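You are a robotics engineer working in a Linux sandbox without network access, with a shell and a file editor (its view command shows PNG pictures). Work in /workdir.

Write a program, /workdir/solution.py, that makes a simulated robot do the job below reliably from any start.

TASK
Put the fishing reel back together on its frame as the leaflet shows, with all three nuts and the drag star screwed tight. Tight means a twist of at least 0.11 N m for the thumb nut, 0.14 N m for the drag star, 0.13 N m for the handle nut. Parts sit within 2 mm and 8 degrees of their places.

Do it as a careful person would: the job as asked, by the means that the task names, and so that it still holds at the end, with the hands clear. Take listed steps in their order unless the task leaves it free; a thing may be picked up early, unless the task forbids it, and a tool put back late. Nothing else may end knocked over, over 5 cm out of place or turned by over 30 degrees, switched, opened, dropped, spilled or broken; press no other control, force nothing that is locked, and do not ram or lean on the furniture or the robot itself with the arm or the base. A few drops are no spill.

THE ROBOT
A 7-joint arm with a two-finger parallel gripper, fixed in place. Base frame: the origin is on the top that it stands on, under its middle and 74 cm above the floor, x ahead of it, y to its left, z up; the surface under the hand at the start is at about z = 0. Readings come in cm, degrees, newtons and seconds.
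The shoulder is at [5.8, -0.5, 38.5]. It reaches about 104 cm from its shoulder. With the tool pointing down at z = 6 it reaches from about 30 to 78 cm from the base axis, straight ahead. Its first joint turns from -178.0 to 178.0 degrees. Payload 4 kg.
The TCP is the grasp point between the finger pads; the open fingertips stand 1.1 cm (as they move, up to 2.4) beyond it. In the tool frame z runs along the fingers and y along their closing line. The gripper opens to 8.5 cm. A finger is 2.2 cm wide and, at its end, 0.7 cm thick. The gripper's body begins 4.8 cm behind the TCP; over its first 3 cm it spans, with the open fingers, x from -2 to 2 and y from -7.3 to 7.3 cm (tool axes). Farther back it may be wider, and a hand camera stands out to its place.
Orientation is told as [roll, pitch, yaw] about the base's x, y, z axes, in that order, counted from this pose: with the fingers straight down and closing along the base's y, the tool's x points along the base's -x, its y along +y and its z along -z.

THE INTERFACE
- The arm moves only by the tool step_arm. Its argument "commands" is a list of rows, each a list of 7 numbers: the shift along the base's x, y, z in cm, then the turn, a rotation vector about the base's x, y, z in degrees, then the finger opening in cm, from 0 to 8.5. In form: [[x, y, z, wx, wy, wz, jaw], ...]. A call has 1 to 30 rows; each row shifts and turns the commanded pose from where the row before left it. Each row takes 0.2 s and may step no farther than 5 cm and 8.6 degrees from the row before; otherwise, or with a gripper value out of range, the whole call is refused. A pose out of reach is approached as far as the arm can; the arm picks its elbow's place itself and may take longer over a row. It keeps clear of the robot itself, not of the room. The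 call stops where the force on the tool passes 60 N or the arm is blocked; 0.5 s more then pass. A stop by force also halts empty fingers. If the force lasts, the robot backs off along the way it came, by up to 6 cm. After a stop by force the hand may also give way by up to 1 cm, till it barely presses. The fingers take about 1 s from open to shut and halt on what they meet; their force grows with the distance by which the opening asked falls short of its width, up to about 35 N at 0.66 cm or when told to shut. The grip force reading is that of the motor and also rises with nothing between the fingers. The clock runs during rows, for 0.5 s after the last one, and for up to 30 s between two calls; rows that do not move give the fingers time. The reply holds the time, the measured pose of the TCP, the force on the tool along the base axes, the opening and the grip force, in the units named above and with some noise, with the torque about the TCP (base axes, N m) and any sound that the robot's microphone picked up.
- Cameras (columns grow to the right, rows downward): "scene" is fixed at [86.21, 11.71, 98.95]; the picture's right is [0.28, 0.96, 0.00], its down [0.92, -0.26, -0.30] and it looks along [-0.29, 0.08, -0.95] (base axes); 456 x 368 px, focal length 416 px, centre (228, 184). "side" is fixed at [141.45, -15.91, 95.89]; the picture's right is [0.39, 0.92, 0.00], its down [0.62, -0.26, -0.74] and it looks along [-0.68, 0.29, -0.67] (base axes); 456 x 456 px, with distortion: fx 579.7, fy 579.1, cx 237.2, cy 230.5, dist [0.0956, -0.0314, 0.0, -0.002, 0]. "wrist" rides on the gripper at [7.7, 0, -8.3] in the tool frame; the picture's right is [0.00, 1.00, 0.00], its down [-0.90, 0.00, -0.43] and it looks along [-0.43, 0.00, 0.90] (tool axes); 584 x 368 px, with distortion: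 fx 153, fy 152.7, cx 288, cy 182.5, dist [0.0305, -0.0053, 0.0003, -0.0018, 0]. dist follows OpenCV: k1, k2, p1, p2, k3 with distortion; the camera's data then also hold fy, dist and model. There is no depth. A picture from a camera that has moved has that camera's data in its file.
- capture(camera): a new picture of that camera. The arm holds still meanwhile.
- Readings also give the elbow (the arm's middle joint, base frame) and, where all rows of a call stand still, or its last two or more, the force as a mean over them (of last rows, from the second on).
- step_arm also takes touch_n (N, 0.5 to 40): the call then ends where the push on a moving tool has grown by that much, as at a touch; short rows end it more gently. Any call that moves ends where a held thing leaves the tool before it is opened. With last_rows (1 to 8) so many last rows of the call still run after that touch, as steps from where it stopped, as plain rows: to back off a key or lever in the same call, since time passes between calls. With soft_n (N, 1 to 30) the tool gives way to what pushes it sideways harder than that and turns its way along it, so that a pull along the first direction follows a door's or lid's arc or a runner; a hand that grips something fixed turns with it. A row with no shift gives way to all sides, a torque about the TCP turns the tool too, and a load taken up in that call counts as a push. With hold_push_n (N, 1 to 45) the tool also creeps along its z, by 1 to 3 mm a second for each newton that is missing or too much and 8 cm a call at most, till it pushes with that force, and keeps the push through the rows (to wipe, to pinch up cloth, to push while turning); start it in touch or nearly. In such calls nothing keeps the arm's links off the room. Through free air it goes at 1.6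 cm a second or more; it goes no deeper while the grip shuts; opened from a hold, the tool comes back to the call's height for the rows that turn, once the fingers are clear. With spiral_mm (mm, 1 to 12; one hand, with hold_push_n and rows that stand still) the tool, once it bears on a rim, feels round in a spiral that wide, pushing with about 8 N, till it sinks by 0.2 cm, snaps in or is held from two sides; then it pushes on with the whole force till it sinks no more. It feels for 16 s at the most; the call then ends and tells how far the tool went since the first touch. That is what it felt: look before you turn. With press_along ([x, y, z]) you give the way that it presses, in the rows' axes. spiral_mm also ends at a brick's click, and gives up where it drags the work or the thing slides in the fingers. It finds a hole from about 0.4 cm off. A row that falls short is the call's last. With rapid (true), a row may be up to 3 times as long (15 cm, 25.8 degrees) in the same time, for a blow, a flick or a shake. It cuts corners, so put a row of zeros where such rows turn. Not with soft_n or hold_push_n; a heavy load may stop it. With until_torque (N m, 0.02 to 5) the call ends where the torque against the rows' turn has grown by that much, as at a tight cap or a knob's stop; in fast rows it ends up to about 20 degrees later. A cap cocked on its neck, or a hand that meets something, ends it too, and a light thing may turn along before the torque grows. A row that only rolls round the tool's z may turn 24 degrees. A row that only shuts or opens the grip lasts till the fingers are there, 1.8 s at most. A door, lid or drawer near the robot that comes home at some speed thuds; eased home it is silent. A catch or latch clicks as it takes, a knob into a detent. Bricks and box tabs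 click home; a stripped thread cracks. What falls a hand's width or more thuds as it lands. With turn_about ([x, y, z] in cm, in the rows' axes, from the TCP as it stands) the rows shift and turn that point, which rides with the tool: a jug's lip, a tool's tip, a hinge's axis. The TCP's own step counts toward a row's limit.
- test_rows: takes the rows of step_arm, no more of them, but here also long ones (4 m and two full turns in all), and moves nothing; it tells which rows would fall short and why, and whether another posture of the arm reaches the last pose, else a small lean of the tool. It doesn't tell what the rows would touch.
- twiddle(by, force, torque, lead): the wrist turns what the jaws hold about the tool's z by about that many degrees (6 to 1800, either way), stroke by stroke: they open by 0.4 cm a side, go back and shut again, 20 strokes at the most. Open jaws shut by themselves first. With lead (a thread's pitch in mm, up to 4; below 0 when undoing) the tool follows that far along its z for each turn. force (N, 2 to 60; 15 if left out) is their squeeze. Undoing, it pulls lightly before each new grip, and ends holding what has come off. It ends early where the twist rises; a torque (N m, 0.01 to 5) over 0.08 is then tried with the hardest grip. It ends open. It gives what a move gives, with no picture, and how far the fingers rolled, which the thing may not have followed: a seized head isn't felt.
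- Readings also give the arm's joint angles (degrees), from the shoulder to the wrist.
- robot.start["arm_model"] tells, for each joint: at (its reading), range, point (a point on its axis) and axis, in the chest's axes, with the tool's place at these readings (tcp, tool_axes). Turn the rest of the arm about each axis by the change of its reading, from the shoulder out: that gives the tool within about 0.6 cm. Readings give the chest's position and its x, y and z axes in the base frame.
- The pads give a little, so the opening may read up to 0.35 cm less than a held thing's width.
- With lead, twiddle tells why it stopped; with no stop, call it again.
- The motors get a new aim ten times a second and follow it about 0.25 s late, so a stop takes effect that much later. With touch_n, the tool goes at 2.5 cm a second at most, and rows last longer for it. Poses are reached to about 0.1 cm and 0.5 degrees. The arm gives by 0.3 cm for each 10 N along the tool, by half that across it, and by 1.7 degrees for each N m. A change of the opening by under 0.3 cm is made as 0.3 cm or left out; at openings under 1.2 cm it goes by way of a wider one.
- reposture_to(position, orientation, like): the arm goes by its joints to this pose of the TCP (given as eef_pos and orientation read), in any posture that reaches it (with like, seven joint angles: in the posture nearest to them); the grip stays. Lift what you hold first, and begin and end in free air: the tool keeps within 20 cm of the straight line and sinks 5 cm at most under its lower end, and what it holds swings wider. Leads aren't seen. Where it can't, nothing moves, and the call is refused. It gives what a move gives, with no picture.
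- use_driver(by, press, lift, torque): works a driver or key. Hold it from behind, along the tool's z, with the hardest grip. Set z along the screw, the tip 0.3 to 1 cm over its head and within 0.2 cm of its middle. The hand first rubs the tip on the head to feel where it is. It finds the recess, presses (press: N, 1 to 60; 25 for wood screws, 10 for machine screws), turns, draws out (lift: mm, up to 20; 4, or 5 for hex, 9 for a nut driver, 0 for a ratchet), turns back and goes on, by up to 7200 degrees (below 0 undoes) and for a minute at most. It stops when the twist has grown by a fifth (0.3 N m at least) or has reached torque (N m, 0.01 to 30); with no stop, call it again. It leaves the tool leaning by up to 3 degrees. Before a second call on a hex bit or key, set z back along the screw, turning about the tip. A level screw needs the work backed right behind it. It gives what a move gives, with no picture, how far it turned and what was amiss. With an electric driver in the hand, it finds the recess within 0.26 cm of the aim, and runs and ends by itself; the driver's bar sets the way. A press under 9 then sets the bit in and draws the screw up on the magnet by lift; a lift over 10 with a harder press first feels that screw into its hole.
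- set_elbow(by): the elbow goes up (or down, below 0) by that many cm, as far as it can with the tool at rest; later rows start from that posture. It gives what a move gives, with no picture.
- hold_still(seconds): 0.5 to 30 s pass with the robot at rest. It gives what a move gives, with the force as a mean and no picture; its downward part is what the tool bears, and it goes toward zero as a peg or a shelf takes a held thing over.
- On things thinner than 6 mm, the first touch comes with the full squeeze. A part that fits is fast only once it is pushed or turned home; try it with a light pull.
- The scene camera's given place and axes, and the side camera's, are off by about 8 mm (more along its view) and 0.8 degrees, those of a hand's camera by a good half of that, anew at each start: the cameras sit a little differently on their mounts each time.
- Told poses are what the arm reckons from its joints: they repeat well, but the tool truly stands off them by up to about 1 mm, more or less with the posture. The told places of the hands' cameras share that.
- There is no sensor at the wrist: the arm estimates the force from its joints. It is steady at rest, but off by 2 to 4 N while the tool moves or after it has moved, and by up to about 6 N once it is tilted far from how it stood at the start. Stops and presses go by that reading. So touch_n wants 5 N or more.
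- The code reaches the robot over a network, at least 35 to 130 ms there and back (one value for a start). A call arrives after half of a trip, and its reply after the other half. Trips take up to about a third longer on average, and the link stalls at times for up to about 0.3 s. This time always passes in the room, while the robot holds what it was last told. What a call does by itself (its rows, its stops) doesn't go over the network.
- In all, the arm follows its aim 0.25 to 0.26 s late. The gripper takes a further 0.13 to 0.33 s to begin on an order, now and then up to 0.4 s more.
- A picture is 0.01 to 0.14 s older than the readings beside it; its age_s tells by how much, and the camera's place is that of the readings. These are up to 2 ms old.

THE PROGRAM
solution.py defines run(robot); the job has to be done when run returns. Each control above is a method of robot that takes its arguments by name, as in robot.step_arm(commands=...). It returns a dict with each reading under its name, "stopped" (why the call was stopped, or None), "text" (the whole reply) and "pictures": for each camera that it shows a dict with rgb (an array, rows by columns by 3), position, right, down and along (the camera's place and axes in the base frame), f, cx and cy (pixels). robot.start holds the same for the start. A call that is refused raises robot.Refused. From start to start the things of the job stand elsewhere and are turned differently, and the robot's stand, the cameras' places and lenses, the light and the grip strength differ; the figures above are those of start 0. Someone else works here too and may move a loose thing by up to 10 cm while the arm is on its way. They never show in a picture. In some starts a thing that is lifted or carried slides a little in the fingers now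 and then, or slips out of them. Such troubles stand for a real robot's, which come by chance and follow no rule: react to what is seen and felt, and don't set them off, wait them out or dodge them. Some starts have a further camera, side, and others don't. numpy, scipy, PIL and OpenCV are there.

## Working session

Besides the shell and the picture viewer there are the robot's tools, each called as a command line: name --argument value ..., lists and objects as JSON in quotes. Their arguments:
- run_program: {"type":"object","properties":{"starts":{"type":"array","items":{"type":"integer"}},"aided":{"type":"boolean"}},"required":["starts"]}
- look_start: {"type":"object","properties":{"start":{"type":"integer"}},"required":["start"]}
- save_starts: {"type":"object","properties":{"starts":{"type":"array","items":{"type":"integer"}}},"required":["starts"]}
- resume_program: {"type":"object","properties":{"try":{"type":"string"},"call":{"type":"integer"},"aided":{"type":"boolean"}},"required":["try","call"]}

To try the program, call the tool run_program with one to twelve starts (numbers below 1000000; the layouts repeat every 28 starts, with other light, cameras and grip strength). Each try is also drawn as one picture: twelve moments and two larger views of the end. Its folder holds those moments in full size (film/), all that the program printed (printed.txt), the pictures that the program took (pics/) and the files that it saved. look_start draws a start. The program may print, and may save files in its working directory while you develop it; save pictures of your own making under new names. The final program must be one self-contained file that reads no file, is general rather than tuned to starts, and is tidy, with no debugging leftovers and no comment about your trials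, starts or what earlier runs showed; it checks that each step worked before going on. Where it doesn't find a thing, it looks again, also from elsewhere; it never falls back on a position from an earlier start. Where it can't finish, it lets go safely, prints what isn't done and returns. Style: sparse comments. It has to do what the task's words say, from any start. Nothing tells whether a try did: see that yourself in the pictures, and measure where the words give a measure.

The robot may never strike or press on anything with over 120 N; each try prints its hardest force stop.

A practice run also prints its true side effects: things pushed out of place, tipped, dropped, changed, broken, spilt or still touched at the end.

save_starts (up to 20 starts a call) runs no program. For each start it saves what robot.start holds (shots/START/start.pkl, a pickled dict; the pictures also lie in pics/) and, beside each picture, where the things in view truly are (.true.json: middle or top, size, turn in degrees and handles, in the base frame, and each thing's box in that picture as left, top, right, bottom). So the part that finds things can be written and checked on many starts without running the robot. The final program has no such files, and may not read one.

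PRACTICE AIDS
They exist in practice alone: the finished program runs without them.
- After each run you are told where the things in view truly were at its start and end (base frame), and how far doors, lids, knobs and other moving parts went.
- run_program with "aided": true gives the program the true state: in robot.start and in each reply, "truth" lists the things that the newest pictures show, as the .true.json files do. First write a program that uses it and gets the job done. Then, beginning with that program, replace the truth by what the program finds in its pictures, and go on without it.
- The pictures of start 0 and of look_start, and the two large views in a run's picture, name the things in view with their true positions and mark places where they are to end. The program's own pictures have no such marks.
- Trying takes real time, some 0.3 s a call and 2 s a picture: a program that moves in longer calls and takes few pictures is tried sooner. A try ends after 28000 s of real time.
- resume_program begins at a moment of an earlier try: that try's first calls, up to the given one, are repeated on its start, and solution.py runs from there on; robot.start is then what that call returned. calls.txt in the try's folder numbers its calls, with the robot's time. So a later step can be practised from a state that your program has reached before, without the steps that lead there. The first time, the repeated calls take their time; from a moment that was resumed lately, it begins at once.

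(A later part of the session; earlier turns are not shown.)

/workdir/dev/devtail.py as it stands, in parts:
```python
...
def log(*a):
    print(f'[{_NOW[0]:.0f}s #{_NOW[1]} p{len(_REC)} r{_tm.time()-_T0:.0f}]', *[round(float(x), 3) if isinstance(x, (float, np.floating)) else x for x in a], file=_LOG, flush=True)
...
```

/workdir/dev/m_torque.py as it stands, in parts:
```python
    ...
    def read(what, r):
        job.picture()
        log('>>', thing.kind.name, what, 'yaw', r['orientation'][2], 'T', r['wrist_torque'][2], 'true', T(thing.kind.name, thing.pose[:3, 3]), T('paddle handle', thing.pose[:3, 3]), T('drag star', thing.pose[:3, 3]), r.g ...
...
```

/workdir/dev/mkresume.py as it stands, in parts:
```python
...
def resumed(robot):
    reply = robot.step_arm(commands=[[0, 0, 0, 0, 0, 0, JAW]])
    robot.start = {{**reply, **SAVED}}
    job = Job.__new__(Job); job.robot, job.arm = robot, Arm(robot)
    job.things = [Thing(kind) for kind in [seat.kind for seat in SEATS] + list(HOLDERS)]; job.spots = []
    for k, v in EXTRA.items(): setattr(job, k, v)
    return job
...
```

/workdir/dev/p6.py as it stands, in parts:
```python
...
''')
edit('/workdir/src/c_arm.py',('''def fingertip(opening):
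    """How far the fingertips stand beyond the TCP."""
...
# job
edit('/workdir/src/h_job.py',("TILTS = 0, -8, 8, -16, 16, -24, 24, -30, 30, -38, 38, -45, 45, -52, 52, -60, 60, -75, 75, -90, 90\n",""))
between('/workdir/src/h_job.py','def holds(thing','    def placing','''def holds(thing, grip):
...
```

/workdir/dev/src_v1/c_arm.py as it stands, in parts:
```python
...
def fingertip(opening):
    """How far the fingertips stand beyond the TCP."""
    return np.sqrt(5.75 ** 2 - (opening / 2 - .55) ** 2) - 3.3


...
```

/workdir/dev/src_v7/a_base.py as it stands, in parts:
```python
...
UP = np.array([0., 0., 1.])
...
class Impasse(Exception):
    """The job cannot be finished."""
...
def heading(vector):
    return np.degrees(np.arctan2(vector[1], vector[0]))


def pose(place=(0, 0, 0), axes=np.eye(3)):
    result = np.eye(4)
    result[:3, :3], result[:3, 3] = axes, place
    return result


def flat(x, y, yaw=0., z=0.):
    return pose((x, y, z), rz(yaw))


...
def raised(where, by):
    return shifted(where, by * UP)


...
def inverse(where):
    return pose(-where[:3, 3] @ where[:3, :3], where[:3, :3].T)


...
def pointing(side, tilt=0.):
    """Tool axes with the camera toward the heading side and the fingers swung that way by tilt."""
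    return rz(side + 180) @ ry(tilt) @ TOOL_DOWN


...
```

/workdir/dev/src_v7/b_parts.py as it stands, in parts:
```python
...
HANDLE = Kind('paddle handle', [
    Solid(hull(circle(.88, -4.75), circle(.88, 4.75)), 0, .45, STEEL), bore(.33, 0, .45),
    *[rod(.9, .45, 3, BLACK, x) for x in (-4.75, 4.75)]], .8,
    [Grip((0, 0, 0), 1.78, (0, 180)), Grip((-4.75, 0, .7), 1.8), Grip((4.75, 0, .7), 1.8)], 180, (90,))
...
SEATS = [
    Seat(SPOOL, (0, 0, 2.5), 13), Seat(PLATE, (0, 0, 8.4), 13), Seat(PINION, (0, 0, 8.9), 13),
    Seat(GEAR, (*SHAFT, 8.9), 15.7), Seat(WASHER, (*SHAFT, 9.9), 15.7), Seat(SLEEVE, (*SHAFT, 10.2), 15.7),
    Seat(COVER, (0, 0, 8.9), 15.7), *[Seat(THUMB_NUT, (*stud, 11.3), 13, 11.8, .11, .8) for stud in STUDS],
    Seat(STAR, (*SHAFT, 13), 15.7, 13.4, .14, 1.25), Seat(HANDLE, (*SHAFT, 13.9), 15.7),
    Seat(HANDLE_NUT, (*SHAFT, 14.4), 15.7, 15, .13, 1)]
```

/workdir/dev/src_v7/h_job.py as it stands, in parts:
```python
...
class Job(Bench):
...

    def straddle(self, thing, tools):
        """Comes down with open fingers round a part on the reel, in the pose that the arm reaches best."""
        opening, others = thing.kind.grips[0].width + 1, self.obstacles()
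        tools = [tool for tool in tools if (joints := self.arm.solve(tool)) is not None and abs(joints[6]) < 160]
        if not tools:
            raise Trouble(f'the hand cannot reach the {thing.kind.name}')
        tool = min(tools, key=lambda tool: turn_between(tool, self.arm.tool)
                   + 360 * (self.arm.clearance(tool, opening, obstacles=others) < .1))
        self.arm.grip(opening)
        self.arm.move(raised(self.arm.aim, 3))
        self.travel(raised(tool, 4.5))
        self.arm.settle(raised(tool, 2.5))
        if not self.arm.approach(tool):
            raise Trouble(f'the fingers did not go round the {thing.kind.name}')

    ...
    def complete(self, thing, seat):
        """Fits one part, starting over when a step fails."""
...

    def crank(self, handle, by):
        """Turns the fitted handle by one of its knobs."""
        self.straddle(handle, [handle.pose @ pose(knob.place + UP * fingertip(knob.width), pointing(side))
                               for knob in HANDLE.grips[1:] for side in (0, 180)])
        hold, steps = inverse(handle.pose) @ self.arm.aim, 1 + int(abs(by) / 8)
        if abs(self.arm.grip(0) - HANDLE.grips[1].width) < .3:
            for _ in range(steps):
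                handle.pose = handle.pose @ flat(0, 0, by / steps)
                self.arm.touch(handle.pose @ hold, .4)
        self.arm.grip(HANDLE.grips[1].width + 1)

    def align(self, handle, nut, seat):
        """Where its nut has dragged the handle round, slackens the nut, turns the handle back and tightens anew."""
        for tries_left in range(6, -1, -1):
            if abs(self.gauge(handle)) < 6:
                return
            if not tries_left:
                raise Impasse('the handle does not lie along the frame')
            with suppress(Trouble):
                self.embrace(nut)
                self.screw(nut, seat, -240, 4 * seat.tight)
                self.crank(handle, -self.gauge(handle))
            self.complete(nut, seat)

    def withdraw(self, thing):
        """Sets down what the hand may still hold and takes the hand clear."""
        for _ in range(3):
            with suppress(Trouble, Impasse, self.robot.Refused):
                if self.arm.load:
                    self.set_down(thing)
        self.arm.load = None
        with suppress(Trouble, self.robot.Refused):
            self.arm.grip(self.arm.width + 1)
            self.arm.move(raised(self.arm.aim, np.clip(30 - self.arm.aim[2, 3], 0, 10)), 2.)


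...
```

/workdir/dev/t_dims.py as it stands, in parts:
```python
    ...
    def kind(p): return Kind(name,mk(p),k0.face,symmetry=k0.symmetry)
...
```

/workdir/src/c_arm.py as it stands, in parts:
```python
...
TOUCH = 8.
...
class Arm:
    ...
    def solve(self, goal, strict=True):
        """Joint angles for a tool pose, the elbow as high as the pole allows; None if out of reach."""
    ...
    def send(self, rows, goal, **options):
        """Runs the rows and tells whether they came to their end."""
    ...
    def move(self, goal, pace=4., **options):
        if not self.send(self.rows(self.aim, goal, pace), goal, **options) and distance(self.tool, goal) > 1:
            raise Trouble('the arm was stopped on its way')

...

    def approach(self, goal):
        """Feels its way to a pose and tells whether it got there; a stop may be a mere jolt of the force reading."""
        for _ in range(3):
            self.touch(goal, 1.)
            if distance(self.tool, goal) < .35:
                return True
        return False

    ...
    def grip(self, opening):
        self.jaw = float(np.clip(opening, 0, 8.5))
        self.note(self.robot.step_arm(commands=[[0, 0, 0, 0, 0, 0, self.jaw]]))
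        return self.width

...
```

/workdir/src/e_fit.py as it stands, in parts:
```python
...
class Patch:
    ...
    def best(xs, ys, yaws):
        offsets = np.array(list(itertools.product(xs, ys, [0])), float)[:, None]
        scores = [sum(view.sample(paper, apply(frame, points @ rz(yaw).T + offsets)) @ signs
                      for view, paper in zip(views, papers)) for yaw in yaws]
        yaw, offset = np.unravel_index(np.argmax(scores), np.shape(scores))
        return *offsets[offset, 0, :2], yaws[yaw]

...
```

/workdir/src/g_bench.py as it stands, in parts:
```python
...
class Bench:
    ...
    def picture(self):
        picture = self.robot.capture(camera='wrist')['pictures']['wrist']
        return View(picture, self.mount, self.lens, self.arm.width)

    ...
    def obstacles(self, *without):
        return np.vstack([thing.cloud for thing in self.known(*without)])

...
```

```bash
cd /workdir; grep -E '>>|twiddled|HANDLE' runs/033_start234/log.txt | cut -c1-260; grep -E 'twiddled|HANDLE|twid' runs/032_start234/log.txt | tail -70 | cut -c1-330 | grep -v twiddled | head -50
```

```text
[1601s #7 p3 r3877] HANDLE [ 0.04 -0.04 -0.15] -11.04 3
[1601s #8 p4 r3880] >> begin handle (array([52.2, -2.6, 15.5]), 34.0, 0) nut (array([52.1, -2.6, 15.3]), 65.0, 0) star (array([52.1, -2.6, 13.5]), -60.0, 0) frame 45.015
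[1646s #18 p4 r4073] twiddled handle nut 14.467 -240.0 0.0
[1646s #19 p5 r4074] >> slack handle (array([52.1, -2.7, 15.5]), -58.0, 0) nut (array([52.1, -2.6, 15.4]), -25.0, 0) star (array([52.1, -2.6, 13.5]), -152.0, 0) frame 45.015
[1658s #27 p8 r4092] HANDLE [-0.09 -0.01 -0.1 ] 77.512 3
[1681s #48 p9 r4199] >> cranked handle (array([52. , -2.6, 15.5]), -136.0, 0) nut (array([52.1, -2.6, 15.4]), -103.0, 0) star (array([52.1, -2.6, 13.5]), 129.0, 0) frame 45.015
[1694s #55 p12 r4221] HANDLE [-0.08  0.11 -0.14] -0.873 3
[1694s #56 p13 r4225] >> cranked, gauged handle (array([52. , -2.6, 15.5]), -136.0, 0) nut (array([52.1, -2.6, 15.4]), -103.0, 0) star (array([52.1, -2.6, 13.5]), 129.0, 0) frame 45.015
[1706s #65 p14 r4239] >> embraced handle (array([52. , -2.6, 15.5]), -136.0, 0) nut (array([52.1, -2.6, 15.4]), -103.0, 0) star (array([52.1, -2.6, 13.5]), 129.0, 0) frame 45.015
[1713s #67 p14 r4267] twiddled handle nut 14.458 30.0 0.0
[1713s #68 p15 r4268] >> step 0 handle (array([52. , -2.5, 15.5]), -166.0, 0) nut (array([52.1, -2.6, 15.4]), -133.0, 0) star (array([52.1, -2.6, 13.5]), 100.0, 0) frame 45.015
[1724s #73 p15 r4311] twiddled handle nut 14.45 30.0 0.0
[1724s #74 p16 r4312] >> step 1 handle (array([52.1, -2.5, 15.5]), 164.0, 0) nut (array([52.1, -2.6, 15.4]), -163.0, 0) star (array([52.1, -2.6, 13.5]), 70.0, 0) frame 45.015
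[1731s #76 p16 r4344] twiddled handle nut 14.442 30.0 0.0
[1731s #77 p17 r4345] >> step 2 handle (array([52.1, -2.5, 15.5]), 134.0, 0) nut (array([52.1, -2.6, 15.3]), 167.0, 0) star (array([52.1, -2.6, 13.5]), 40.0, 0) frame 45.015
[1741s #82 p17 r4387] twiddled handle nut 14.433 30.0 0.0
[1741s #83 p18 r4388] >> step 3 handle (array([52.2, -2.5, 15.5]), 104.0, 0) nut (array([52.1, -2.6, 15.3]), 137.0, 0) star (array([52.1, -2.6, 13.5]), 10.0, 0) frame 45.015
[1750s #88 p18 r4427] twiddled handle nut 14.425 30.0 0.0
[1750s #89 p19 r4428] >> step 4 handle (array([52.2, -2.5, 15.5]), 74.0, 0) nut (array([52.1, -2.6, 15.3]), 107.0, 0) star (array([52.1, -2.6, 13.5]), -20.0, 0) frame 45.015
[1766s #94 p19 r4499] twiddled handle nut 14.422 12.0 0.208
[1766s #95 p20 r4500] >> step 5 handle (array([52.2, -2.6, 15.5]), 42.0, 0) nut (array([52.1, -2.6, 15.3]), 75.0, 0) star (array([52.1, -2.6, 13.5]), -52.0, 0) frame 45.015
[1781s #100 p20 r4564] twiddled handle nut 14.421 2.0 0.208
[1781s #101 p21 r4565] >> step 6 handle (array([52.2, -2.6, 15.5]), 39.0, 0) nut (array([52.1, -2.6, 15.3]), 72.0, 0) star (array([52.1, -2.6, 13.5]), -55.0, 0) frame 45.015
[1793s #103 p21 r4616] twiddled handle nut 14.421 1.0 0.208
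[1793s #104 p22 r4617] >> step 7 handle (array([52.2, -2.6, 15.5]), 35.0, 0) nut (array([52.1, -2.6, 15.3]), 69.0, 0) star (array([52.1, -2.6, 13.5]), -60.0, 0) frame 45.015
[1806s #106 p22 r4682] twiddled handle nut 14.421 1.0 0.208
[1806s #107 p23 r4683] >> step 8 handle (array([52.2, -2.6, 15.5]), 35.0, 0) nut (array([52.1, -2.6, 15.3]), 67.0, 0) star (array([52.1, -2.6, 13.5]), -60.0, 0) frame 45.015
[1822s #112 p23 r4733] twiddled handle nut 14.42 1.0 0.325
[1822s #113 p24 r4734] >> nip 0 handle (array([52.2, -2.6, 15.5]), 34.0, 0) nut (array([52.1, -2.6, 15.3]), 63.0, 0) star (array([52.1, -2.6, 13.5]), -60.0, 0) frame 45.015
[1841s #115 p24 r4802] twiddled handle nut 14.42 2.0 0.325
[1841s #116 p25 r4803] >> nip 1 handle (array([52.2, -2.6, 15.5]), 34.0, 0) nut (array([52.1, -2.6, 15.3]), 60.0, 0) star (array([52.1, -2.6, 13.5]), -60.0, 0) frame 45.015
[1856s #121 p25 r4870] twiddled handle nut 14.419 1.0 0.325
[1856s #122 p26 r4871] >> nip 2 handle (array([52.2, -2.6, 15.5]), 34.0, 0) nut (array([52.1, -2.6, 15.3]), 56.0, 0) star (array([52.1, -2.6, 13.5]), -60.0, 0) frame 45.015
[1871s #130 p29 r4896] HANDLE [ 0.04 -0.04 -0.17] -10.616 3
[1871s #131 p30 r4900] >> tight handle (array([52.2, -2.6, 15.5]), 34.0, 0) nut (array([52.1, -2.6, 15.3]), 56.0, 0) star (array([52.1, -2.6, 13.5]), -60.0, 0) frame 45.015
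[1919s #143 p30 r5071] twiddled handle nut 14.486 -240.0 0.0
[1919s #144 p31 r5072] >> slack handle (array([52.1, -2.7, 15.5]), -80.0, 0) nut (array([52.1, -2.6, 15.4]), -58.0, 0) star (array([52.1, -2.6, 13.5]), -175.0, 0) frame 45.015
[1930s #151 p34 r5090] HANDLE [-0.09  0.01 -0.12] 55.369 3
[1950s #168 p35 r5169] >> cranked to +10 handle (array([52. , -2.6, 15.5]), -126.0, 0) nut (array([52.1, -2.6, 15.4]), -103.0, 0) star (array([52.1, -2.6, 13.5]), 139.0, 0) frame 45.015
[1994s #182 p35 r5342] twiddled handle nut 14.448 139.0 0.208
[2011s #187 p35 r5428] twiddled handle nut 14.44 27.0 0.325
[2028s #192 p35 r5504] twiddled handle nut 14.434 21.0 0.325
[2041s #194 p35 r5547] twiddled handle nut 14.434 1.0 0.325
[2053s #201 p38 r5564] HANDLE [ 0.05 -0.04 -0.15] -10.328 3
[2053s #202 p39 r5568] >> tight handle (array([52.2, -2.6, 15.5]), 35.0, 0) nut (array([52.1, -2.6, 15.3]), 55.0, 0) star (array([52.1, -2.6, 13.5]), -60.0, 0) frame 45.015
[1648s #532 p85 r4077] HANDLE [-0.09 -0.02 -0.06] 77.941 3
[1708s #560 p85 r4311]    . twid 0 {'by': 720, 'torque': 0.20800000000000002, 'lead': 1} p [52.08, -2.54, 17.34] o [0.1, -0.2, 103.5] F [-1.1, -1.6, -0.3] w 3.03 g 0.0 q [-7, 38, -5, 101, 4, 42, -77] ['mean force: [-1.05, -1.53, -0.27]', 'fingers rolled: 172.0', 'strokes: 3', 'stopped: the twist at the wrist rose to the torque a
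[1723s #565 p85 r4368]    . twid 0 {'by': 40, 'torque': 0.325, 'lead': 1} p [52.08, -2.64, 17.32] o [-0.1, 0.2, 96.4] F [0.7, -1.4, 1.8] w 3.12 g 0.0 q [-5, 37, -2, 102, 2, 41, -82] ['mean force: [0.62, -1.43, 1.87]', 'fingers rolled: 1.0', 'strokes: 2', 'stopped: the twist at the wrist rose to the torque asked for']
[1738s #570 p85 r4422]    . twid 0 {'by': 40, 'torque': 0.325, 'lead': 1} p [52.07, -2.58, 17.32] o [-0.1, -0.2, 91.2] F [0.3, -1.4, 0.8] w 3.12 g 0.1 q [-4, 37, 0, 102, 0, 41, -85] ['mean force: [0.37, -1.39, 0.79]', 'fingers rolled: 1.0', 'strokes: 2', 'stopped: the twist at the wrist rose to the torque asked for']
[1754s #575 p85 r4475]    . twid 0 {'by': 40, 'torque': 0.325, 'lead': 1} p [52.09, -2.67, 17.23] o [0.3, 0.2, 88.3] F [0.5, -2.2, -0.5] w 3.12 g 0.0 q [-2, 38, 1, 101, -1, 41, -88] ['mean force: [0.53, -2.17, -0.53]', 'fingers rolled: 1.0', 'strokes: 2', 'stopped: the twist at the wrist rose to the torque asked for']
[1764s #582 p88 r4494] HANDLE [ 0.04 -0.04 -0.15] -10.694 3
[1814s #595 p88 r4695]    . twid 0 {'by': -240, 'torque': 0.52, 'lead': -1} p [52.14, -2.53, 17.44] o [-0.2, 0.0, -120.4] F [-1.4, -1.5, 2.0] w 3.15 g 0.1 q [-15, 39, -18, 101, 17, 43, 48] ['mean force: [-1.38, -1.47, 1.91]', 'fingers rolled: -240.0', 'strokes: 4']
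[1824s #602 p91 r4710] HANDLE [-0.08  0.03 -0.12] 56.429 3
[1886s #631 p91 r4902]    . twid 0 {'by': 720, 'torque': 0.20800000000000002, 'lead': 1} p [52.08, -2.63, 17.41] o [0.1, 0.1, 95.6] F [0.7, -1.2, -1.1] w 3.15 g 0.1 q [-5, 37, -3, 101, 3, 42, -83] ['mean force: [0.83, -1.23, -1.13]', 'fingers rolled: 172.0', 'strokes: 3', 'stopped: the twist at the wrist rose to the torque asked
[1901s #636 p91 r4954]    . twid 0 {'by': 40, 'torque': 0.325, 'lead': 1} p [52.08, -2.64, 17.25] o [0.2, 0.1, 85.8] F [-0.1, -1.7, 1.1] w 3.15 g 0.0 q [-3, 37, 1, 102, 0, 41, -90] ['mean force: [-0.05, -1.87, 1.05]', 'fingers rolled: 1.0', 'strokes: 2', 'stopped: the twist at the wrist rose to the torque asked for']
[1914s #638 p91 r5003]    . twid 0 {'by': 40, 'torque': 0.325, 'lead': 1} p [52.09, -2.52, 17.35] o [0.2, 0.0, 81.7] F [-0.2, -2.1, -0.9] w 3.15 g 0.0 q [-2, 37, 2, 101, -2, 42, -93] ['mean force: [-0.1, -2.2, -0.99]', 'fingers rolled: 1.0', 'strokes: 2', 'stopped: the twist at the wrist rose to the torque asked for']
[1928s #640 p91 r5063]    . twid 0 {'by': 40, 'torque': 0.325, 'lead': 1} p [52.12, -2.52, 17.33] o [0.1, -0.1, 52.5] F [0.7, -1.0, 1.5] w 3.12 g 0.0 q [4, 37, 11, 102, -10, 42, -115] ['mean force: [0.78, -1.08, 1.49]', 'fingers rolled: 21.0', 'strokes: 2', 'stopped: the twist at the wrist rose to the torque asked for']
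[1940s #647 p94 r5082] HANDLE [ 0.04 -0.03 -0.2 ] -10.429 3
[1981s #660 p94 r5199]    . twid 0 {'by': -240, 'torque': 0.52, 'lead': -1} p [52.11, -2.58, 17.39] o [-0.4, -0.2, -120.6] F [0.0, -3.3, 0.8] w 3.24 g 0.1 q [-14, 39, -17, 101, 15, 43, 49] ['mean force: [0.0, -3.28, 0.8]', 'fingers rolled: -240.0', 'strokes: 3']
[1993s #668 p97 r5213] HANDLE [-0.11  0.07 -0.16] 25.799 3
[2049s #690 p97 r5368]    . twid 0 {'by': 720, 'torque': 0.20800000000000002, 'lead': 1} p [52.09, -2.6, 17.35] o [0.1, 0.3, 95.5] F [-0.7, -1.4, -0.4] w 3.15 g 0.0 q [-5, 37, -2, 102, 3, 41, -84] ['mean force: [-0.75, -1.46, -0.33]', 'fingers rolled: 172.0', 'strokes: 3', 'stopped: the twist at the wrist rose to the torque aske
[2065s #695 p97 r5407]    . twid 0 {'by': 40, 'torque': 0.325, 'lead': 1} p [52.09, -2.62, 17.29] o [0.1, 0.3, 85.2] F [0.1, -2.0, 0.4] w 3.15 g 0.1 q [-2, 37, 1, 102, -1, 41, -91] ['mean force: [0.16, -2.0, 0.31]', 'fingers rolled: 1.0', 'strokes: 2', 'stopped: the twist at the wrist rose to the torque asked for']
[2080s #700 p97 r5444]    . twid 0 {'by': 40, 'torque': 0.325, 'lead': 1} p [52.08, -2.63, 17.41] o [0.0, -0.4, 81.0] F [-0.2, -2.6, 0.8] w 3.15 g 0.1 q [-2, 37, 2, 102, -3, 41, -93] ['mean force: [-0.19, -2.8, 0.8]', 'fingers rolled: 1.0', 'strokes: 2', 'stopped: the twist at the wrist rose to the torque asked for']
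[2097s #705 p97 r5488]    . twid 0 {'by': 40, 'torque': 0.325, 'lead': 1} p [52.05, -2.61, 17.39] o [-0.1, -0.1, 52.8] F [0.5, -2.3, 0.0] w 3.12 g 0.1 q [4, 37, 12, 102, -11, 42, -114] ['mean force: [0.25, -2.56, 0.06]', 'fingers rolled: 22.0', 'strokes: 2', 'stopped: the twist at the wrist rose to the torque asked for']
[2109s #712 p100 r5505] HANDLE [ 0.05 -0.04 -0.16] -10.138 3
[2159s #725 p100 r5662]    . twid 0 {'by': -240, 'torque': 0.52, 'lead': -1} p [52.07, -2.58, 17.45] o [0.2, 0.1, -120.8] F [-1.4, -2.1, 0.2] w 3.15 g 0.1 q [-15, 39, -18, 101, 17, 42, 48] ['mean force: [-1.35, -2.14, 0.22]', 'fingers rolled: -240.0', 'strokes: 4']
[2170s #733 p103 r5677] HANDLE [-0.08  0.03 -0.11] 56.22 3
[2230s #759 p103 r5845]    . twid 0 {'by': 720, 'torque': 0.20800000000000002, 'lead': 1} p [52.09, -2.6, 17.41] o [0.1, -0.3, 96.3] F [0.0, -2.2, -0.3] w 3.15 g 0.1 q [-6, 37, -4, 101, 3, 42, -83] ['mean force: [0.08, -2.11, -0.3]', 'fingers rolled: 172.0', 'strokes: 3', 'stopped: the twist at the wrist rose to the torque asked
[2245s #764 p103 r5878]    . twid 0 {'by': 40, 'torque': 0.325, 'lead': 1} p [52.09, -2.59, 17.36] o [0.2, 0.0, 86.2] F [-1.2, -1.3, 0.2] w 3.15 g 0.0 q [-3, 37, 0, 101, 0, 42, -90] ['mean force: [-1.13, -1.24, 0.01]', 'fingers rolled: 2.0', 'strokes: 2', 'stopped: the twist at the wrist rose to the torque asked for']
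[2260s #769 p103 r5910]    . twid 0 {'by': 40, 'torque': 0.325, 'lead': 1} p [52.1, -2.5, 17.35] o [0.4, 0.0, 81.7] F [0.3, -1.8, 0.8] w 3.09 g 0.1 q [-2, 37, 2, 101, -2, 42, -93] ['mean force: [0.2, -1.82, 0.78]', 'fingers rolled: 1.0', 'strokes: 2', 'stopped: the twist at the wrist rose to the torque asked for']
[2276s #774 p103 r5951]    . twid 0 {'by': 40, 'torque': 0.325, 'lead': 1} p [52.04, -2.63, 17.4] o [0.2, 0.1, 52.8] F [-0.5, -1.9, 1.1] w 3.12 g 0.0 q [4, 37, 11, 102, -10, 42, -115] ['mean force: [-0.55, -1.83, 1.07]', 'fingers rolled: 21.0', 'strokes: 2', 'stopped: the twist at the wrist rose to the torque asked for']
[2289s #781 p106 r5967] HANDLE [ 0.05 -0.02 -0.15] -9.846 3
[2338s #794 p106 r6104]    . twid 0 {'by': -240, 'torque': 0.52, 'lead': -1} p [52.1, -2.59, 17.4] o [-0.4, -0.4, -119.9] F [-0.1, -1.2, 0.5] w 3.15 g 0.0 q [-15, 39, -18, 100, 17, 44, 48] ['mean force: [0.01, -1.15, 0.57]', 'fingers rolled: -240.0', 'strokes: 4']
[2349s #802 p109 r6126] HANDLE [-0.09  0.02 -0.1 ] 57.416 3
[2411s #831 p109 r6374]    . twid 0 {'by': 720, 'torque': 0.20800000000000002, 'lead': 1} p [52.1, -2.6, 17.43] o [0.2, 0.0, 95.0] F [0.1, -0.5, 0.2] w 3.15 g 0.1 q [-5, 37, -3, 101, 2, 42, -84] ['mean force: [0.14, -0.61, 0.24]', 'fingers rolled: 172.0', 'strokes: 3', 'stopped: the twist at the wrist rose to the torque asked fo
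[2427s #836 p109 r6441]    . twid 0 {'by': 40, 'torque': 0.325, 'lead': 1} p [52.07, -2.57, 17.37] o [-0.2, -0.1, 86.9] F [1.1, -1.2, 1.3] w 3.12 g 0.0 q [-3, 37, 0, 102, 0, 41, -90] ['mean force: [1.0, -1.33, 1.21]', 'fingers rolled: 1.0', 'strokes: 2', 'stopped: the twist at the wrist rose to the torque asked for']
[2442s #841 p109 r6500]    . twid 0 {'by': 40, 'torque': 0.325, 'lead': 1} p [52.05, -2.61, 17.33] o [-0.1, -0.1, 84.4] F [2.0, -0.1, 0.1] w 3.15 g 0.1 q [-2, 37, 1, 102, -1, 41, -91] ['mean force: [1.89, -0.04, 0.13]', 'fingers rolled: 1.0', 'strokes: 2', 'stopped: the twist at the wrist rose to the torque asked for']
[2456s #846 p109 r6556]    . twid 0 {'by': 40, 'torque': 0.325, 'lead': 1} p [52.08, -2.61, 17.35] o [0.0, -0.1, 80.7] F [-0.3, -2.0, 1.2] w 3.15 g 0.0 q [-2, 37, 3, 102, -3, 41, -93] ['mean force: [-0.25, -2.09, 1.19]', 'fingers rolled: 1.0', 'strokes: 2', 'stopped: the twist at the wrist rose to the torque asked for']
[2468s #853 p112 r6574] HANDLE [ 0.05 -0.05 -0.17] -9.433 3
[2509s #866 p112 r6739]    . twid 0 {'by': -240, 'torque': 0.52, 'lead': -1} p [52.06, -2.61, 17.51] o [0.2, 0.2, -120.8] F [-0.6, -1.9, 0.5] w 3.21 g 0.1 q [-15, 38, -17, 101, 16, 42, 49] ['mean force: [-0.59, -1.88, 0.55]', 'fingers rolled: -240.0', 'strokes: 3']
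[2518s #873 p115 r6753] HANDLE [-0.11  0.07 -0.14] 26.294 3
[2566s #895 p115 r6890]    . twid 0 {'by': 720, 'torque': 0.20800000000000002, 'lead': 1} p [52.08, -2.51, 17.47] o [-0.1, 0.0, 86.6] F [-1.5, -2.3, 2.1] w 3.15 g 0.1 q [19, 40, 35, 103, -31, 47, -63] ['mean force: [-1.59, -2.27, 2.03]', 'fingers rolled: 172.0', 'strokes: 3', 'stopped: the twist at the wrist rose to the torque a
[2580s #897 p115 r6941]    . twid 0 {'by': 40, 'torque': 0.325, 'lead': 1} p [52.09, -2.54, 17.44] o [-0.1, -0.1, 55.9] F [-0.6, -2.3, 0.4] w 3.21 g 0.0 q [24, 43, 42, 103, -37, 49, -88] ['mean force: [-0.57, -2.18, 0.25]', 'fingers rolled: 22.0', 'strokes: 2', 'stopped: the twist at the wrist rose to the torque asked for']
[2592s #899 p115 r6990]    . twid 0 {'by': 40, 'torque': 0.325, 'lead': 1} p [52.1, -2.54, 17.43] o [0.1, -0.1, 52.5] F [-0.5, -2.5, 0.5] w 3.12 g 0.0 q [24, 43, 43, 103, -38, 50, -91] ['mean force: [-0.63, -2.52, 0.51]', 'fingers rolled: 2.0', 'strokes: 2', 'stopped: the twist at the wrist rose to the torque asked for']
[2605s #901 p115 r7038]    . twid 0 {'by': 40, 'torque': 0.325, 'lead': 1} p [52.09, -2.55, 17.37] o [0.2, 0.0, 50.4] F [-1.6, -2.6, -1.1] w 3.12 g 0.0 q [24, 43, 44, 103, -38, 50, -92] ['mean force: [-1.64, -2.53, -0.97]', 'fingers rolled: 1.0', 'strokes: 2', 'stopped: the twist at the wrist rose to the torque asked for']
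[2618s #909 p118 r7057] HANDLE [ 0.05 -0.03 -0.17] -9.101 3
```

```bash
cd /workdir; cat dev/m_crank.py; echo ------; cat dev/m_strip.py; echo -----; for d in runs/02[0-5]_*; do echo $d $(tail -25 $d/solution.py | grep -c crank) $(wc -l < $d/log.txt); done; grep -hE '>>|HANDLE|twiddled' runs/025_start110/log.txt | cut -c1-250 | head -80
```

```text
SAVED = {'chest position': [-0.0, -0.0, 38.5], 'arm_model': {'at': [-33.83, 32.51, -78.55, 90.15, 32.08, 83.66, 133.4], 'range': [[-175.0, 175.0], [-126.0, 126.0], [-175.0, 175.0], [2.0, 145.0], [-175.0, 175.0], [-117.0, 117.0], [-175.0, 175.0]], 'point': [[6.0, 0.0, -12.83], [5.7, -0.45, 0.0], [14.74, -7.27, 17.75], [23.76, -13.17, 35.82], [37.64, 2.28, 33.89], [44.87, 9.94, 32.73], [44.89, 9.95, 15.99]], 'axis': [[0.0, 0.0, 1.0], [0.5567, 0.8307, 0.0], [-0.4464, 0.2992, -0.8433], [-0.5761, 0.625, 0.5267], [-0.6835, -0.7218, 0.1089], [-0.7262, 0.6875, -0.0014], [-0.002, -0.0001, 1.0]], 'slides': [False, False, False, False, False, False, False], 'tcp': [44.92, 9.95, 1.78], 'tool_axes': [[-1.0, 0.0006, -0.002], [0.0006, 1.0, 0.0001], [0.002, 0.0001, -1.0]]}}
EXTRA = {k: np.array(v) for k, v in {'lens': [[0.00044718305963509296, -0.9019952191271736, -0.43174578712366535, 7.715484547819095], [0.9999998936866439, 0.00045192413622418756, 9.160390903789617e-05, -0.07000000000000028], [0.00011249005390879272, -0.431745782187038, 0.9019953253258526, -8.323478731417815], [0.0, 0.0, 0.0, 1.0]], 'mount': [0.34389036627026526, 0.13492041403107713, 0.1716208886458941, -0.3680015277185303, -0.30445156239277893, -0.3160331329871802], 'frame': [[-0.7071673935025387, 0.7070461636744985, 0.0, 55.8501409352051], [-0.7070461636744985, -0.7071673935025387, 0.0, 7.697026580867618], [0.0, 0.0, 1.0, 0.0], [0.0, 0.0, 0.0, 1.0]], 'leaflet': [[-0.7314121614911145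, 0.6819356641376779, 0.0, 82.01143089433614], [-0.6819356641376779, -0.7314121614911145, 0.0, -11.679941904276536], [0.0, 0.0, 1.0, 0.0], [0.0, 0.0, 0.0, 1.0]]}.items()}
def resumed(robot):
    reply = robot.step_arm(commands=[[0, 0, 0, 0, 0, 0, JAW]])
    robot.start = {**reply, **SAVED}
    job = Job.__new__(Job); job.robot, job.arm = robot, Arm(robot)
    job.things = [Thing(kind) for kind in [seat.kind for seat in SEATS] + list(HOLDERS)]; job.spots = []
    for k, v in EXTRA.items(): setattr(job, k, v)
    return job

JAW = 3.1
def T(name):
    t = [t for t in _TRUTH if t['name'] == name][0]
    return t['centre'][2], t['yaw']
def dev_main(robot):
    job = resumed(robot)
    for thing, seat in zip(job.things, SEATS):
        thing.pose, thing.fitted = job.frame @ pose(seat.place), True
    handle, nut = job.things[10:12]; nut.turned = 2120
    real = job.skew
    def skew():
        e = real(); log('>>', e, T('paddle handle'), T('handle nut'), T('drag star'), heading(job.frame[:3, 0])); return e
    job.skew = skew
    down = job.screw_down
    def first(*a): job.screw_down = down
    job.screw_down = first
    job.tighten(nut, SEATS[-1]); skew()
    log('>> second test'); job.screw(nut, SEATS[-1], -240, .52); skew(); job.crank(50); skew()
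    job.tighten(nut, SEATS[-1]); skew()
    job.withdraw(nut)
------

EXTRA = {}
def T(name, near):
    t = min((t for t in _TRUTH if t['name'] == name), key=lambda t: np.linalg.norm(np.subtract(t['centre'], near)), default=None)
    return t and t['yaw']
_tighten = Job.tighten
def tighten(job, thing, seat):
    arm = job.arm; real = arm.twiddle
    def read(what):
        r = arm.reply; job.picture(); p = thing.pose[:3, 3]
        log('>>', thing.kind.name, what, 'true', T(thing.kind.name, p), *([T('paddle handle', p), T('drag star', p)] if thing.kind is HANDLE_NUT else []), 'rolled', r.get('fingers rolled'), r.get('strokes'), (r['stopped'] or '')[-32:], [l for l in r['text'].split('\n') if 'sound' in l or 'heard' in l] or '')
    def twiddle(by, torque, lead):
        if thing.kind is HANDLE_NUT: read('before')
        turned, twist = real(by, torque, lead)
        if twist > 1.1 * seat.tight and thing.turned + turned > 700:
            read(torque)
            for more in (.22, .28, .28, .35, .35, .5, .8):
                real(40, more, lead); read(more)
        return turned, twist
    arm.twiddle = twiddle
    try: _tighten(job, thing, seat)
    finally: arm.twiddle = real
Job.tighten = tighten
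def dev_main(robot):
    real_run(robot)
-----
runs/020_start110 3 115
runs/021_start110 0 12
runs/022_start110 0 175
runs/023_start110 0 41
runs/024_start100 0 509
runs/024_start106 0 549
runs/024_start107 0 562
runs/024_start108 0 551
runs/025_start110 1 367
[1286s #7 p3 r10] HANDLE -8.98
[1286s #7 p3 r10] >> -8.98 (15.5, -144.0) (15.3, -130.0) (13.5, 59.0) -135.005
[1323s #20 p3 r153] twiddled handle nut 14.478 1880.0 0.0
[1372s #40 p3 r303] twiddled handle nut 14.408 2133.0 0.208
[1380s #48 p6 r314] HANDLE -13.416
[1380s #48 p6 r314] >> -13.416 (15.5, -149.0) (15.3, -163.0) (13.5, 60.0) -135.005
[1418s #61 p6 r439] twiddled handle nut 14.474 1893.0 0.0
[1466s #87 p6 r577] twiddled handle nut 14.407 2136.0 0.208
[1481s #96 p9 r599] HANDLE 10.675
[1481s #96 p9 r599] >> 10.675 (15.5, -124.0) (15.3, -162.0) (13.5, 60.0) -135.005
[1517s #106 p9 r731] twiddled handle nut 14.473 1896.0 0.0
[1559s #125 p9 r878] twiddled handle nut 14.411 2119.0 0.208
[1574s #134 p12 r899] HANDLE 5.638
[1574s #134 p12 r899] >> 5.638 (15.5, -129.0) (15.3, -160.0) (13.5, 60.0) -135.005
[1608s #142 p12 r1015] twiddled handle nut 14.478 1879.0 0.0
[1650s #161 p12 r1132] twiddled handle nut 14.416 2102.0 0.208
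[1665s #163 p12 r1204] twiddled handle nut 14.405 2142.0 0.0
[1673s #165 p12 r1241] twiddled handle nut 14.4 2182.0 0.0
[1686s #167 p12 r1301] twiddled handle nut 14.4 2222.0 0.0
[1699s #175 p15 r1320] HANDLE 2.088
[1699s #175 p15 r1320] >> 2.088 (15.5, -132.0) (15.3, -174.0) (13.5, 59.0) -135.005
[1699s #175 p15 r1320] >> second test
[1734s #182 p15 r1475] twiddled handle nut 14.449 1982.0 0.0
[1743s #189 p18 r1486] HANDLE 2.565
[1743s #189 p18 r1486] >> 2.565 (15.5, -132.0) (15.4, 42.0) (13.5, 59.0) -135.005
[1775s #213 p21 r1579] HANDLE 53.031
[1775s #213 p21 r1579] >> 53.031 (15.5, -82.0) (15.4, 42.0) (13.5, 59.0) -135.005
[1815s #226 p21 r1699] twiddled handle nut 14.4 2205.0 0.208
[1822s #233 p24 r1712] HANDLE 52.821
[1822s #233 p24 r1712] >> 52.821 (15.5, -82.0) (15.3, -172.0) (13.5, 59.0) -135.005
[1858s #244 p24 r1863] twiddled handle nut 14.454 1965.0 0.0
[1906s #271 p24 r2029] twiddled handle nut 14.4 2162.0 0.208
[1916s #279 p27 r2044] HANDLE 34.642
[1916s #279 p27 r2044] >> 34.642 (15.5, -101.0) (15.3, -160.0) (13.5, 60.0) -135.005
[1951s #289 p27 r2177] twiddled handle nut 14.466 1922.0 0.0
[2000s #318 p27 r2328] twiddled handle nut 14.404 2145.0 0.208
[2013s #327 p30 r2341] HANDLE -0.385
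[2013s #327 p30 r2341] >> -0.385 (15.5, -135.0) (15.3, -159.0) (13.5, 60.0) -135.005
[2032s #340 p30 r2379] twiddled handle nut 14.4 2185.0 0.0
[2041s #344 p30 r2407] twiddled handle nut 14.4 2225.0 0.0
[2049s #347 p30 r2432] twiddled handle nut 14.4 2265.0 0.0
[2059s #354 p33 r2446] HANDLE -0.892
[2059s #354 p33 r2446] >> -0.892 (15.5, -136.0) (15.3, -173.0) (13.5, 59.0) -135.005
```

```bash
cd /workdir; cat src/g_bench.py
```

```text
# ---------------------------------------------------------------- the bench

OUTLOOKS = (-30, 9), (-30, -15), (0, -18), (30, -15), (30, 9), (0, 12)
SAFE_HEIGHT = 9.
HOLDERS = BLOCK, PEG


class Bench:
    """The robot with what it knows of the table."""

    def __init__(self, robot):
        self.robot, self.arm = robot, Arm(robot)
        self.lens = inverse(self.arm.tool) @ View(robot.start['pictures']['wrist']).told
        self.mount = np.zeros(6)
        self.frame = self.leaflet = None
        self.things = [Thing(kind) for kind in [seat.kind for seat in SEATS] + list(HOLDERS)]
        self.spots = []

    def picture(self):
        picture = self.robot.capture(camera='wrist')['pictures']['wrist']
        return View(picture, self.mount, self.lens, self.arm.width)

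    def known(self, *without):
        things = [Thing(STAND, np.eye(4)), Thing(FRAME, self.frame), Thing(LEAFLET, self.leaflet), *self.things]
        return [thing for thing in things if thing.pose is not None and thing not in without]

    def obstacles(self, *without):
        return np.vstack([thing.cloud for thing in self.known(*without)])

    def pieces(self, *without):
        return [piece for thing in self.known(*without) for piece in thing.pieces]

    def travel(self, goal):
        self.arm.obstacles = self.obstacles()
        self.arm.travel(goal)

    def viewpoint(self, target, height, side=None):
        """A tool pose that has the camera as nearly over the target as the arm can bring it."""
        self.arm.obstacles = self.obstacles()
        bearing, options = self.arm.bearing(target), []
        side = bearing if side is None else side
        for turn, tilt, pull in itertools.product(range(-180, 180, 30), range(-30, 46, 15), range(-24, 25, 4)):
            axes = pointing(side + turn, tilt)
            eye = target + rz(bearing) @ (pull, 0, height)
            x, y, z = (target - eye) @ axes
            if -.6 * z < x < .12 * z and abs(y) < .8 * z:
                options.append((abs(pull) + abs(tilt) / 6 + abs(turn) / 45, pose(eye - axes @ CAMERA, axes)))
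        for _, tool in sorted(options, key=lambda option: option[0]):
            if self.arm.free(tool, 2.5):
                return tool
        raise Trouble('no place to look from')

    def look(self, target, height, side=None):
        self.travel(self.viewpoint(np.asarray(target, float), height, side))
        return self.picture()

    def find_frame(self):
        """Finds the frame and the leaflet, and corrects the hand camera's mounting on the way."""
        self.arm.floor = 27.5
        self.arm.move(raised(self.arm.aim, max(0, 33 - self.arm.aim[2, 3])))
        spots = [spot_frame(View(picture), (35, 10), 70) for picture in self.robot.start['pictures'].values()]
        targets = [where[:3, 3] for score, where in sorted(spots, key=lambda spot: -spot[0]) if score > .05]
        targets += [self.arm.shoulder * (1, 1, 0) + rz(bearing) @ (50, 0, 0) for bearing in (30, -10, 70, -50)]
        for target in targets:
            score, frame = spot_frame(self.look(target, 42), target, 35)
            if score > .12:
                break
        else:
            raise Trouble('the frame was not found')
        views = [self.look(frame[:3, 3], 42)]
        self.frame, self.arm.floor = spot_frame(views[0], frame[:3, 3], 16)[1], SAFE_HEIGHT
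        middle, bearing = self.frame[:3, 3], self.arm.bearing(self.frame[:3, 3])
        for turn, height, ahead in ((90, 27, -4), (150, 16.5, 0), (75, 16.5, -5), (0, 16.5, 0),
                                    (-75, 16.5, -5), (-150, 16.5, 0), (-90, 27, 4)):
            self.travel(pose(middle + rz(bearing + turn) @ (ahead, 0, height), pointing(bearing + turn)))
            views.append(self.picture())
        self.mount, self.frame = calibrate(views[1:], self.frame)
        views = [view.correct(self.mount) for view in views]
        self.leaflet = spot_leaflet(views, self.frame)
        log('calibrated', self.mount, self.frame[:2, 3], heading(self.frame[:3, 0]), 'leaflet', self.leaflet[:2, 3], heading(self.leaflet[:3, 0]))
        return views

    def prepare(self):
        for tries_left in (2, 1, 0):
            try:
                return self.survey(self.find_frame(), (False, True))
            except Trouble:
                if not tries_left:
                    raise

    def missing(self):
        return [thing for thing in self.things if thing.pose is None and thing.kind.grips]

    def identify(self, views, middle, half, passes=(True,)):
        """Gives a pose to each thing that has none and shows in the views."""
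        search = Search(views, middle, half, self.pieces())
        for leaning in passes:
            wanted = [thing for thing in self.things if thing.pose is None]
            for kind, where in search.assign([thing.kind for thing in wanted], leaning):
                thing = next(thing for thing in wanted if thing.kind is kind and thing.pose is None)
                thing.pose, thing.askew, thing.doubt = where, False, max(thing.doubt, TIPPED if leaning else SURE)
                log('found', kind.name, where[:3, 3], heading(where[:3, 0]), where[2, 2])
            if not self.missing():
                break
        return search

    def survey(self, views, passes=(True,)):
        """Looks over the whole table, and again from other places while a part is missing."""
        outlooks = [apply(self.frame, (x, y, 0)) for x, y in OUTLOOKS]
        others = [self.arm.shoulder * (1, 1, 0) + rz(bearing) @ (reach, 0, 0)
                  for reach, way in ((28, 1), (72, -1)) for bearing in range(-60, 101, 40)[::way]]
        for targets in (outlooks, others):
            views += self.overlook([(target, 30) for target in targets])
            search = self.identify(views, self.frame[:2, 3], 66, passes)
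            self.spots = self.spots or search.open_spots()
            if not self.missing():
                break

    def overlook(self, outlooks):
        """Views taken with the hand high over whatever may lie on the table."""
        self.arm.floor, views = SAFE_HEIGHT, []
        for outlook in outlooks:
            with suppress(Trouble):
                views.append(self.look(*outlook))
        self.arm.floor = 0.
        return views

    def lose(self, thing, place):
        """Forgets where the thing is, and the holder that it may have been moved with."""
        thing.pose, thing.last_seen = None, place * (1, 1, 0)
        for other in self.things:
            if other.kind in HOLDERS and other.pose is not None and apart(other.pose, pose(place)) < 1:
                other.pose = None

    def backed(self, views, thing):
        return [view.against(self.known(thing)) for view in views]

    def strays(self, thing, views, middle, half):
        supports = [other.cloud for other in self.known(thing) if other.kind not in (STAND, LEAFLET)]
        return strays(views, thing.kind, middle, half, np.vstack(supports))

    def leads(self, thing):
        """Poses at which a lost thing may be: round where it was last seen, round the reel, then anywhere."""
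        views, middle = [], self.frame[:3, 3]
        for place, half in ((thing.last_seen, 27), (middle, 27), (middle, 66)):
            if place is None:
                continue
            log('SEEK', thing.kind.name, place, half)
            thing.pose = None
            if half < 30:
                sides = self.arm.bearing(place) + np.array([90, 0, -90])
                views += self.overlook([(place + rz(side) @ (7, 0, 0), 27, side) for side in sides])
                self.identify(views, place, half)
            else:
                self.survey(views)
            if thing.pose is not None:
                yield thing.pose
            for spot in self.strays(thing, self.backed(views, thing), place, half):
                thing.doubt, thing.askew = FALLEN, True
                yield centred(thing.kind, np.eye(3), spot)

    def flanking(self):
        """Views from either side of where the hand is."""
        middle, views = self.arm.aim, []
        for offset in (9, -9):
            tool = middle @ pose((0, offset, 0))
            if self.arm.free(tool, 2):
                self.travel(tool)
                views.append(self.picture())
        return views

    def confirm(self, thing, views, leans=()):
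        """Refines the thing's pose from close views, trying these other leans too, and tells whether it is there."""
        if thing.askew:
            views = self.backed(views, thing)
            masks = in_sight(views, thing.kind.centre(thing.pose)[2])
        else:
            holders = [other for other in self.things if other.kind in HOLDERS]
            masks = [masked(view, self.pieces(thing, *holders), thing) for view in views]
        guesses = [[thing.pose]] + [postures(thing.kind, pose(thing.middle), lean) for lean in leans]
        where = ranked(views, masks, thing.kind, [best_fit(views, masks, thing.kind, poses) for poses in guesses])[0]
        score = min(rating(some, masks, thing.kind, where) for some in (views, views[:1]))
        shows = Patch(views[0], thing.kind, where, masks[0], ring=3).presence() > .1
        log('confirm', thing.kind.name, where[:3, 3], 'moved', apart(where, thing.pose), 'up', where[2, 2], 'score', score, len(views), leans or '', 'pres', Patch(views[0], thing.kind, where, masks[0], ring=3).presence(), 'askew' if thing.askew else '')
        if score > FAIR if thing.askew else score > POOR and shows:
            thing.pose = where
        return thing.pose is where

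    def examine(self, thing):
        """Makes sure of a thing's pose from close by; returns the view from above, or None if it is not there."""
        expected, view = thing.pose, self.look(thing.middle + thing.footing * UP, 18 + thing.kind.face)
        tag('look', thing.kind.name, thing.pose)
        if thing.doubt == SURE and self.confirm(thing, [view]) and apart(thing.pose, expected) < .5:
            return view
        views, leans = [view] + self.flanking(), () if thing.askew else (0, *thing.kind.leans)
        if thing.doubt == FALLEN:
            backed, priors = self.backed(views, thing), [] if thing.askew else [thing.pose]
            for place in self.strays(thing, backed, thing.middle, thing.kind.radius + 2)[:1]:
                (thing.pose, thing.askew), leans = fallen_pose(backed, thing.kind, place, priors), ()
        return view if self.confirm(thing, views, leans) else None

    def locate(self, thing):
        """Finds a thing, brings its neighbours up to date and returns the view from above."""
        view = thing.pose is not None and self.examine(thing)
        if not view and thing.pose is not None:
            self.lose(thing, thing.middle)
        fresh = (lead for lead in self.leads(thing) if all(apart(lead, dud) > 2 for dud in thing.duds))
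        leads = itertools.chain(fresh, self.leads(thing))
        while not view:
            thing.pose = next(leads, None)
            if thing.pose is None:
                raise Impasse(f'the {thing.kind.name} was not found')
            with suppress(Trouble):
                view = self.examine(thing)
        for other in self.known(thing):
            loose = not other.fitted if other.kind.grips else other.kind in HOLDERS and thing.doubt == FALLEN
            if loose and apart(other.pose, thing.pose) < other.kind.radius + 6:
                self.confirm(other, [view])
        return view

    def inspect(self, place):
        """Views of a place on the reel."""
        view = self.look(place, 15)
        return [view] + self.flanking()

    def reel(self, *without):
        return [Thing(FRAME, self.frame)] + [thing for thing in self.things if thing.fitted and thing not in without]
```

```bash
cd /workdir; cp -r src dev/src_v8; cat dev/ed.py; python - <<'PY'
s=open('src/h_job.py').read()
a=s.index('    def crank(self, handle, by):'); b=s.index('    def withdraw(self, thing):')
new='''    def crank(self, handle, by):
        """Turns the fitted handle by one of its knobs, and gives up where that takes force."""
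        tools = [handle.pose @ pose(knob.place + UP * fingertip(knob.width), pointing(side))
                 for knob in HANDLE.grips[1:] for side in (0, 180)]
        self.straddle(handle, tools, by)
        hold = inverse(handle.pose) @ self.arm.aim
        if abs(self.arm.grip(0) - HANDLE.grips[1].width) < .3:
            self.arm.follow([handle.pose @ flat(0, 0, turn) @ hold for turn in np.linspace(0, by, 2 + int(abs(by) / 2))])
            handle.pose = handle.pose @ flat(0, 0, heading((inverse(handle.pose) @ self.arm.tool @ inverse(hold))[:3, 0]))
        self.arm.grip(HANDLE.grips[1].width + 1)
        self.arm.move(raised(self.arm.aim, 4), 1.)

    def align(self, handle, nut, seat):
        """Where its nut has dragged the handle round, winds it on to the line of the studs, which undoes nothing."""
        for _ in range(8):
            if abs(skew := self.gauge(handle)) < 6:
                return
            with suppress(Trouble):
                self.crank(handle, -min(skew % 180, 90))
        raise Impasse('the handle does not lie along the frame')

'''
s=s[:a]+new+s[b:]
s=s.replace('''    def straddle(self, thing, tools):
        """Comes down with open fingers round a part on the reel, in the pose that the arm reaches best."""
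        opening, others = thing.kind.grips[0].width + 1, self.obstacles()
        tools = [tool for tool in tools if (joints := self.arm.solve(tool)) is not None and abs(joints[6]) < 160]
''','''    def straddle(self, thing, tools, turn=0):
        """Comes down with open fingers round a part on the reel, in the best pose that leaves the wrist that turn."""
        opening, others = thing.kind.grips[0].width + 1, self.obstacles()
        tools = [tool for tool in tools if (joints := self.arm.solve(tool)) is not None
                 and abs(joints[6] + turn / 2) < 160 - abs(turn) / 2]
''')
open('src/h_job.py','w').write(s)
s=open('src/c_arm.py').read()
s=s.replace('''    def approach(self, goal):''','''    def follow(self, path):
        """Goes through closely spaced poses till it meets a firm resistance."""
        rows = [row for start, goal in zip(path, path[1:]) for row in self.rows(start, goal, 1.)]
        self.send(rows, path[-1], touch_n=2 * TOUCH)

    def approach(self, goal):''')
open('src/c_arm.py','w').write(s)
PY
python dev/mkresume.py 032_start234 > dev/m_wind.py
cat >> dev/m_wind.py <<'PY'
JAW = 3.1
def T(name):
    t = [t for t in _TRUTH if t['name'] == name]
    return (np.round(t[0]['centre'], 2).tolist(), round(t[0]['yaw'], 1), t[0].get('tilt')) if t else None
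def dev_main(robot):
    job = resumed(robot)
    for thing, seat in zip(job.things, SEATS):
        thing.pose, thing.fitted = job.frame @ pose(seat.place), True
    handle, nut = job.things[10:12]; seat = SEATS[-1]
    def show(what):
        job.picture(); log('>>', what, 'handle', T('paddle handle'), 'nut', T('handle nut'), 'star', T('drag star'), 'cover', T('side cover'))
    job.gauge(handle); show('begin')
    def follow(path):
        rows = [row for start, goal in zip(path, path[1:]) for row in job.arm.rows(start, goal, 1.)]
        for k in range(0, len(rows), 2):
            ok = job.arm.send(rows[k:k + 2], path[min(k + 2, len(path) - 1)], touch_n=16)
            log('>> torque', job.arm.reply['wrist_torque'], job.arm.reply['force']); show(f'step {k}')
            if not ok or np.linalg.norm(job.arm.reply['force']) > 22: break
    job.arm.follow = follow
    job.crank(handle, -20); del job.arm.follow
    e = job.gauge(handle); show('after 20')
    if e > -20: return job.withdraw(nut)
    real = job.gauge
    def gauge(h):
        e = real(h); show('gauged'); return e
    job.gauge = gauge
    job.align(handle, nut, seat)
    job.complete(nut, seat); job.gauge(handle)
    job.withdraw(nut)
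PY
dev/build.sh m_wind.py; grep -n "HANDLE" runs/032_start234/log.txt | head -3; sed -n 515,520p runs/032_start234/calls.txt | cut -c1-200
```

```text
def edit(path,*pairs):
    s=open(path).read()
    for a,b in pairs:
        assert a in s,(path,a)
        s=s.replace(a,b)
    open(path,'w').write(s)
def between(path,a,b,new):
    s=open(path).read(); i=s.index(a); j=s.index(b,i) if b else len(s)
    open(path,'w').write(s[:i]+new+s[j:])
470:[1260s #417 p72 r2875] HANDLE [-0.07  0.1  -0.18] -0.69 3
485:[1285s #434 p75 r2928] HANDLE [-0.01 -0.08 -0.18] 0.182 3
577:[1594s #517 p82 r3920] HANDLE [ 0.04 -0.05 -0.16] -11.087 3
515 1591.5 s capture
516 1593.8 s reposture_to
517 1593.9 s capture
518 1597.0 s step_arm
519 1597.8 s step_arm
520 1599.5 s reposture_to
```

resume_program --try "032_start234" --call 517 --aided true

```text
start 234: the program ran to its end; ended at 1638 s after 40 calls; force stops 0; side effects: none; picture: runs/034_start234/film.png
truly, at the start (base frame, cm): line spool middle [61.5, -9.0, 4.1], turned -152.0 degrees; bridge plate middle [16.8, -22.3, 3.7], turned -128.0 degrees; pinion middle [44.8, -20.1, 0.7], turned -19.0 degrees; main gear middle [52.3, -13.5, 0.5], turned 49.0 degrees; drag washer middle [40.2, -30.3, 1.7], turned 68.0 degrees; drag sleeve middle [39.1, -2.5, 1.4], turned 1.0 degrees; side cover middle [61.4, 9.4, 1.9], turned -49.0 degrees; paddle handle middle [67.6, 20.9, 1.6], turned 84.0 degrees; thumb nut middle [58.2, 24.4, 0.8], turned 32.0 degrees; thumb nut middle [74.8, 33.3, 0.8], turned 124.0 degrees; drag star middle [77.6, 0.4, 0.5], turned -61.0 degrees; handle nut middle [41.5, -12.0, 0.9], turned 91.0 degrees; leaflet middle [34.6, 24.8, 13.3], turned 53.0 degrees
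truly, at the end (base frame, cm): line spool middle [50.2, -0.7, 6.6], turned -106.0 degrees; bridge plate middle [50.5, -0.9, 12.1], turned 44.0 degrees; side cover middle [50.4, -1.0, 10.7], turned 44.0 degrees; paddle handle middle [52.2, -2.6, 15.5], turned 27.0 degrees; thumb nut middle [47.3, -2.8, 12.0], turned -40.0 degrees; thumb nut middle [52.3, 2.2, 12.0], turned 102.0 degrees; drag star middle [52.1, -2.6, 13.5], turned -60.0 degrees; handle nut middle [52.1, -2.6, 15.3], turned 59.0 degrees; leaflet middle [34.6, 24.8, 13.3], turned 53.0 degrees; spool block middle [31.1, -8.5, 0.7], turned 45.0 degrees
```

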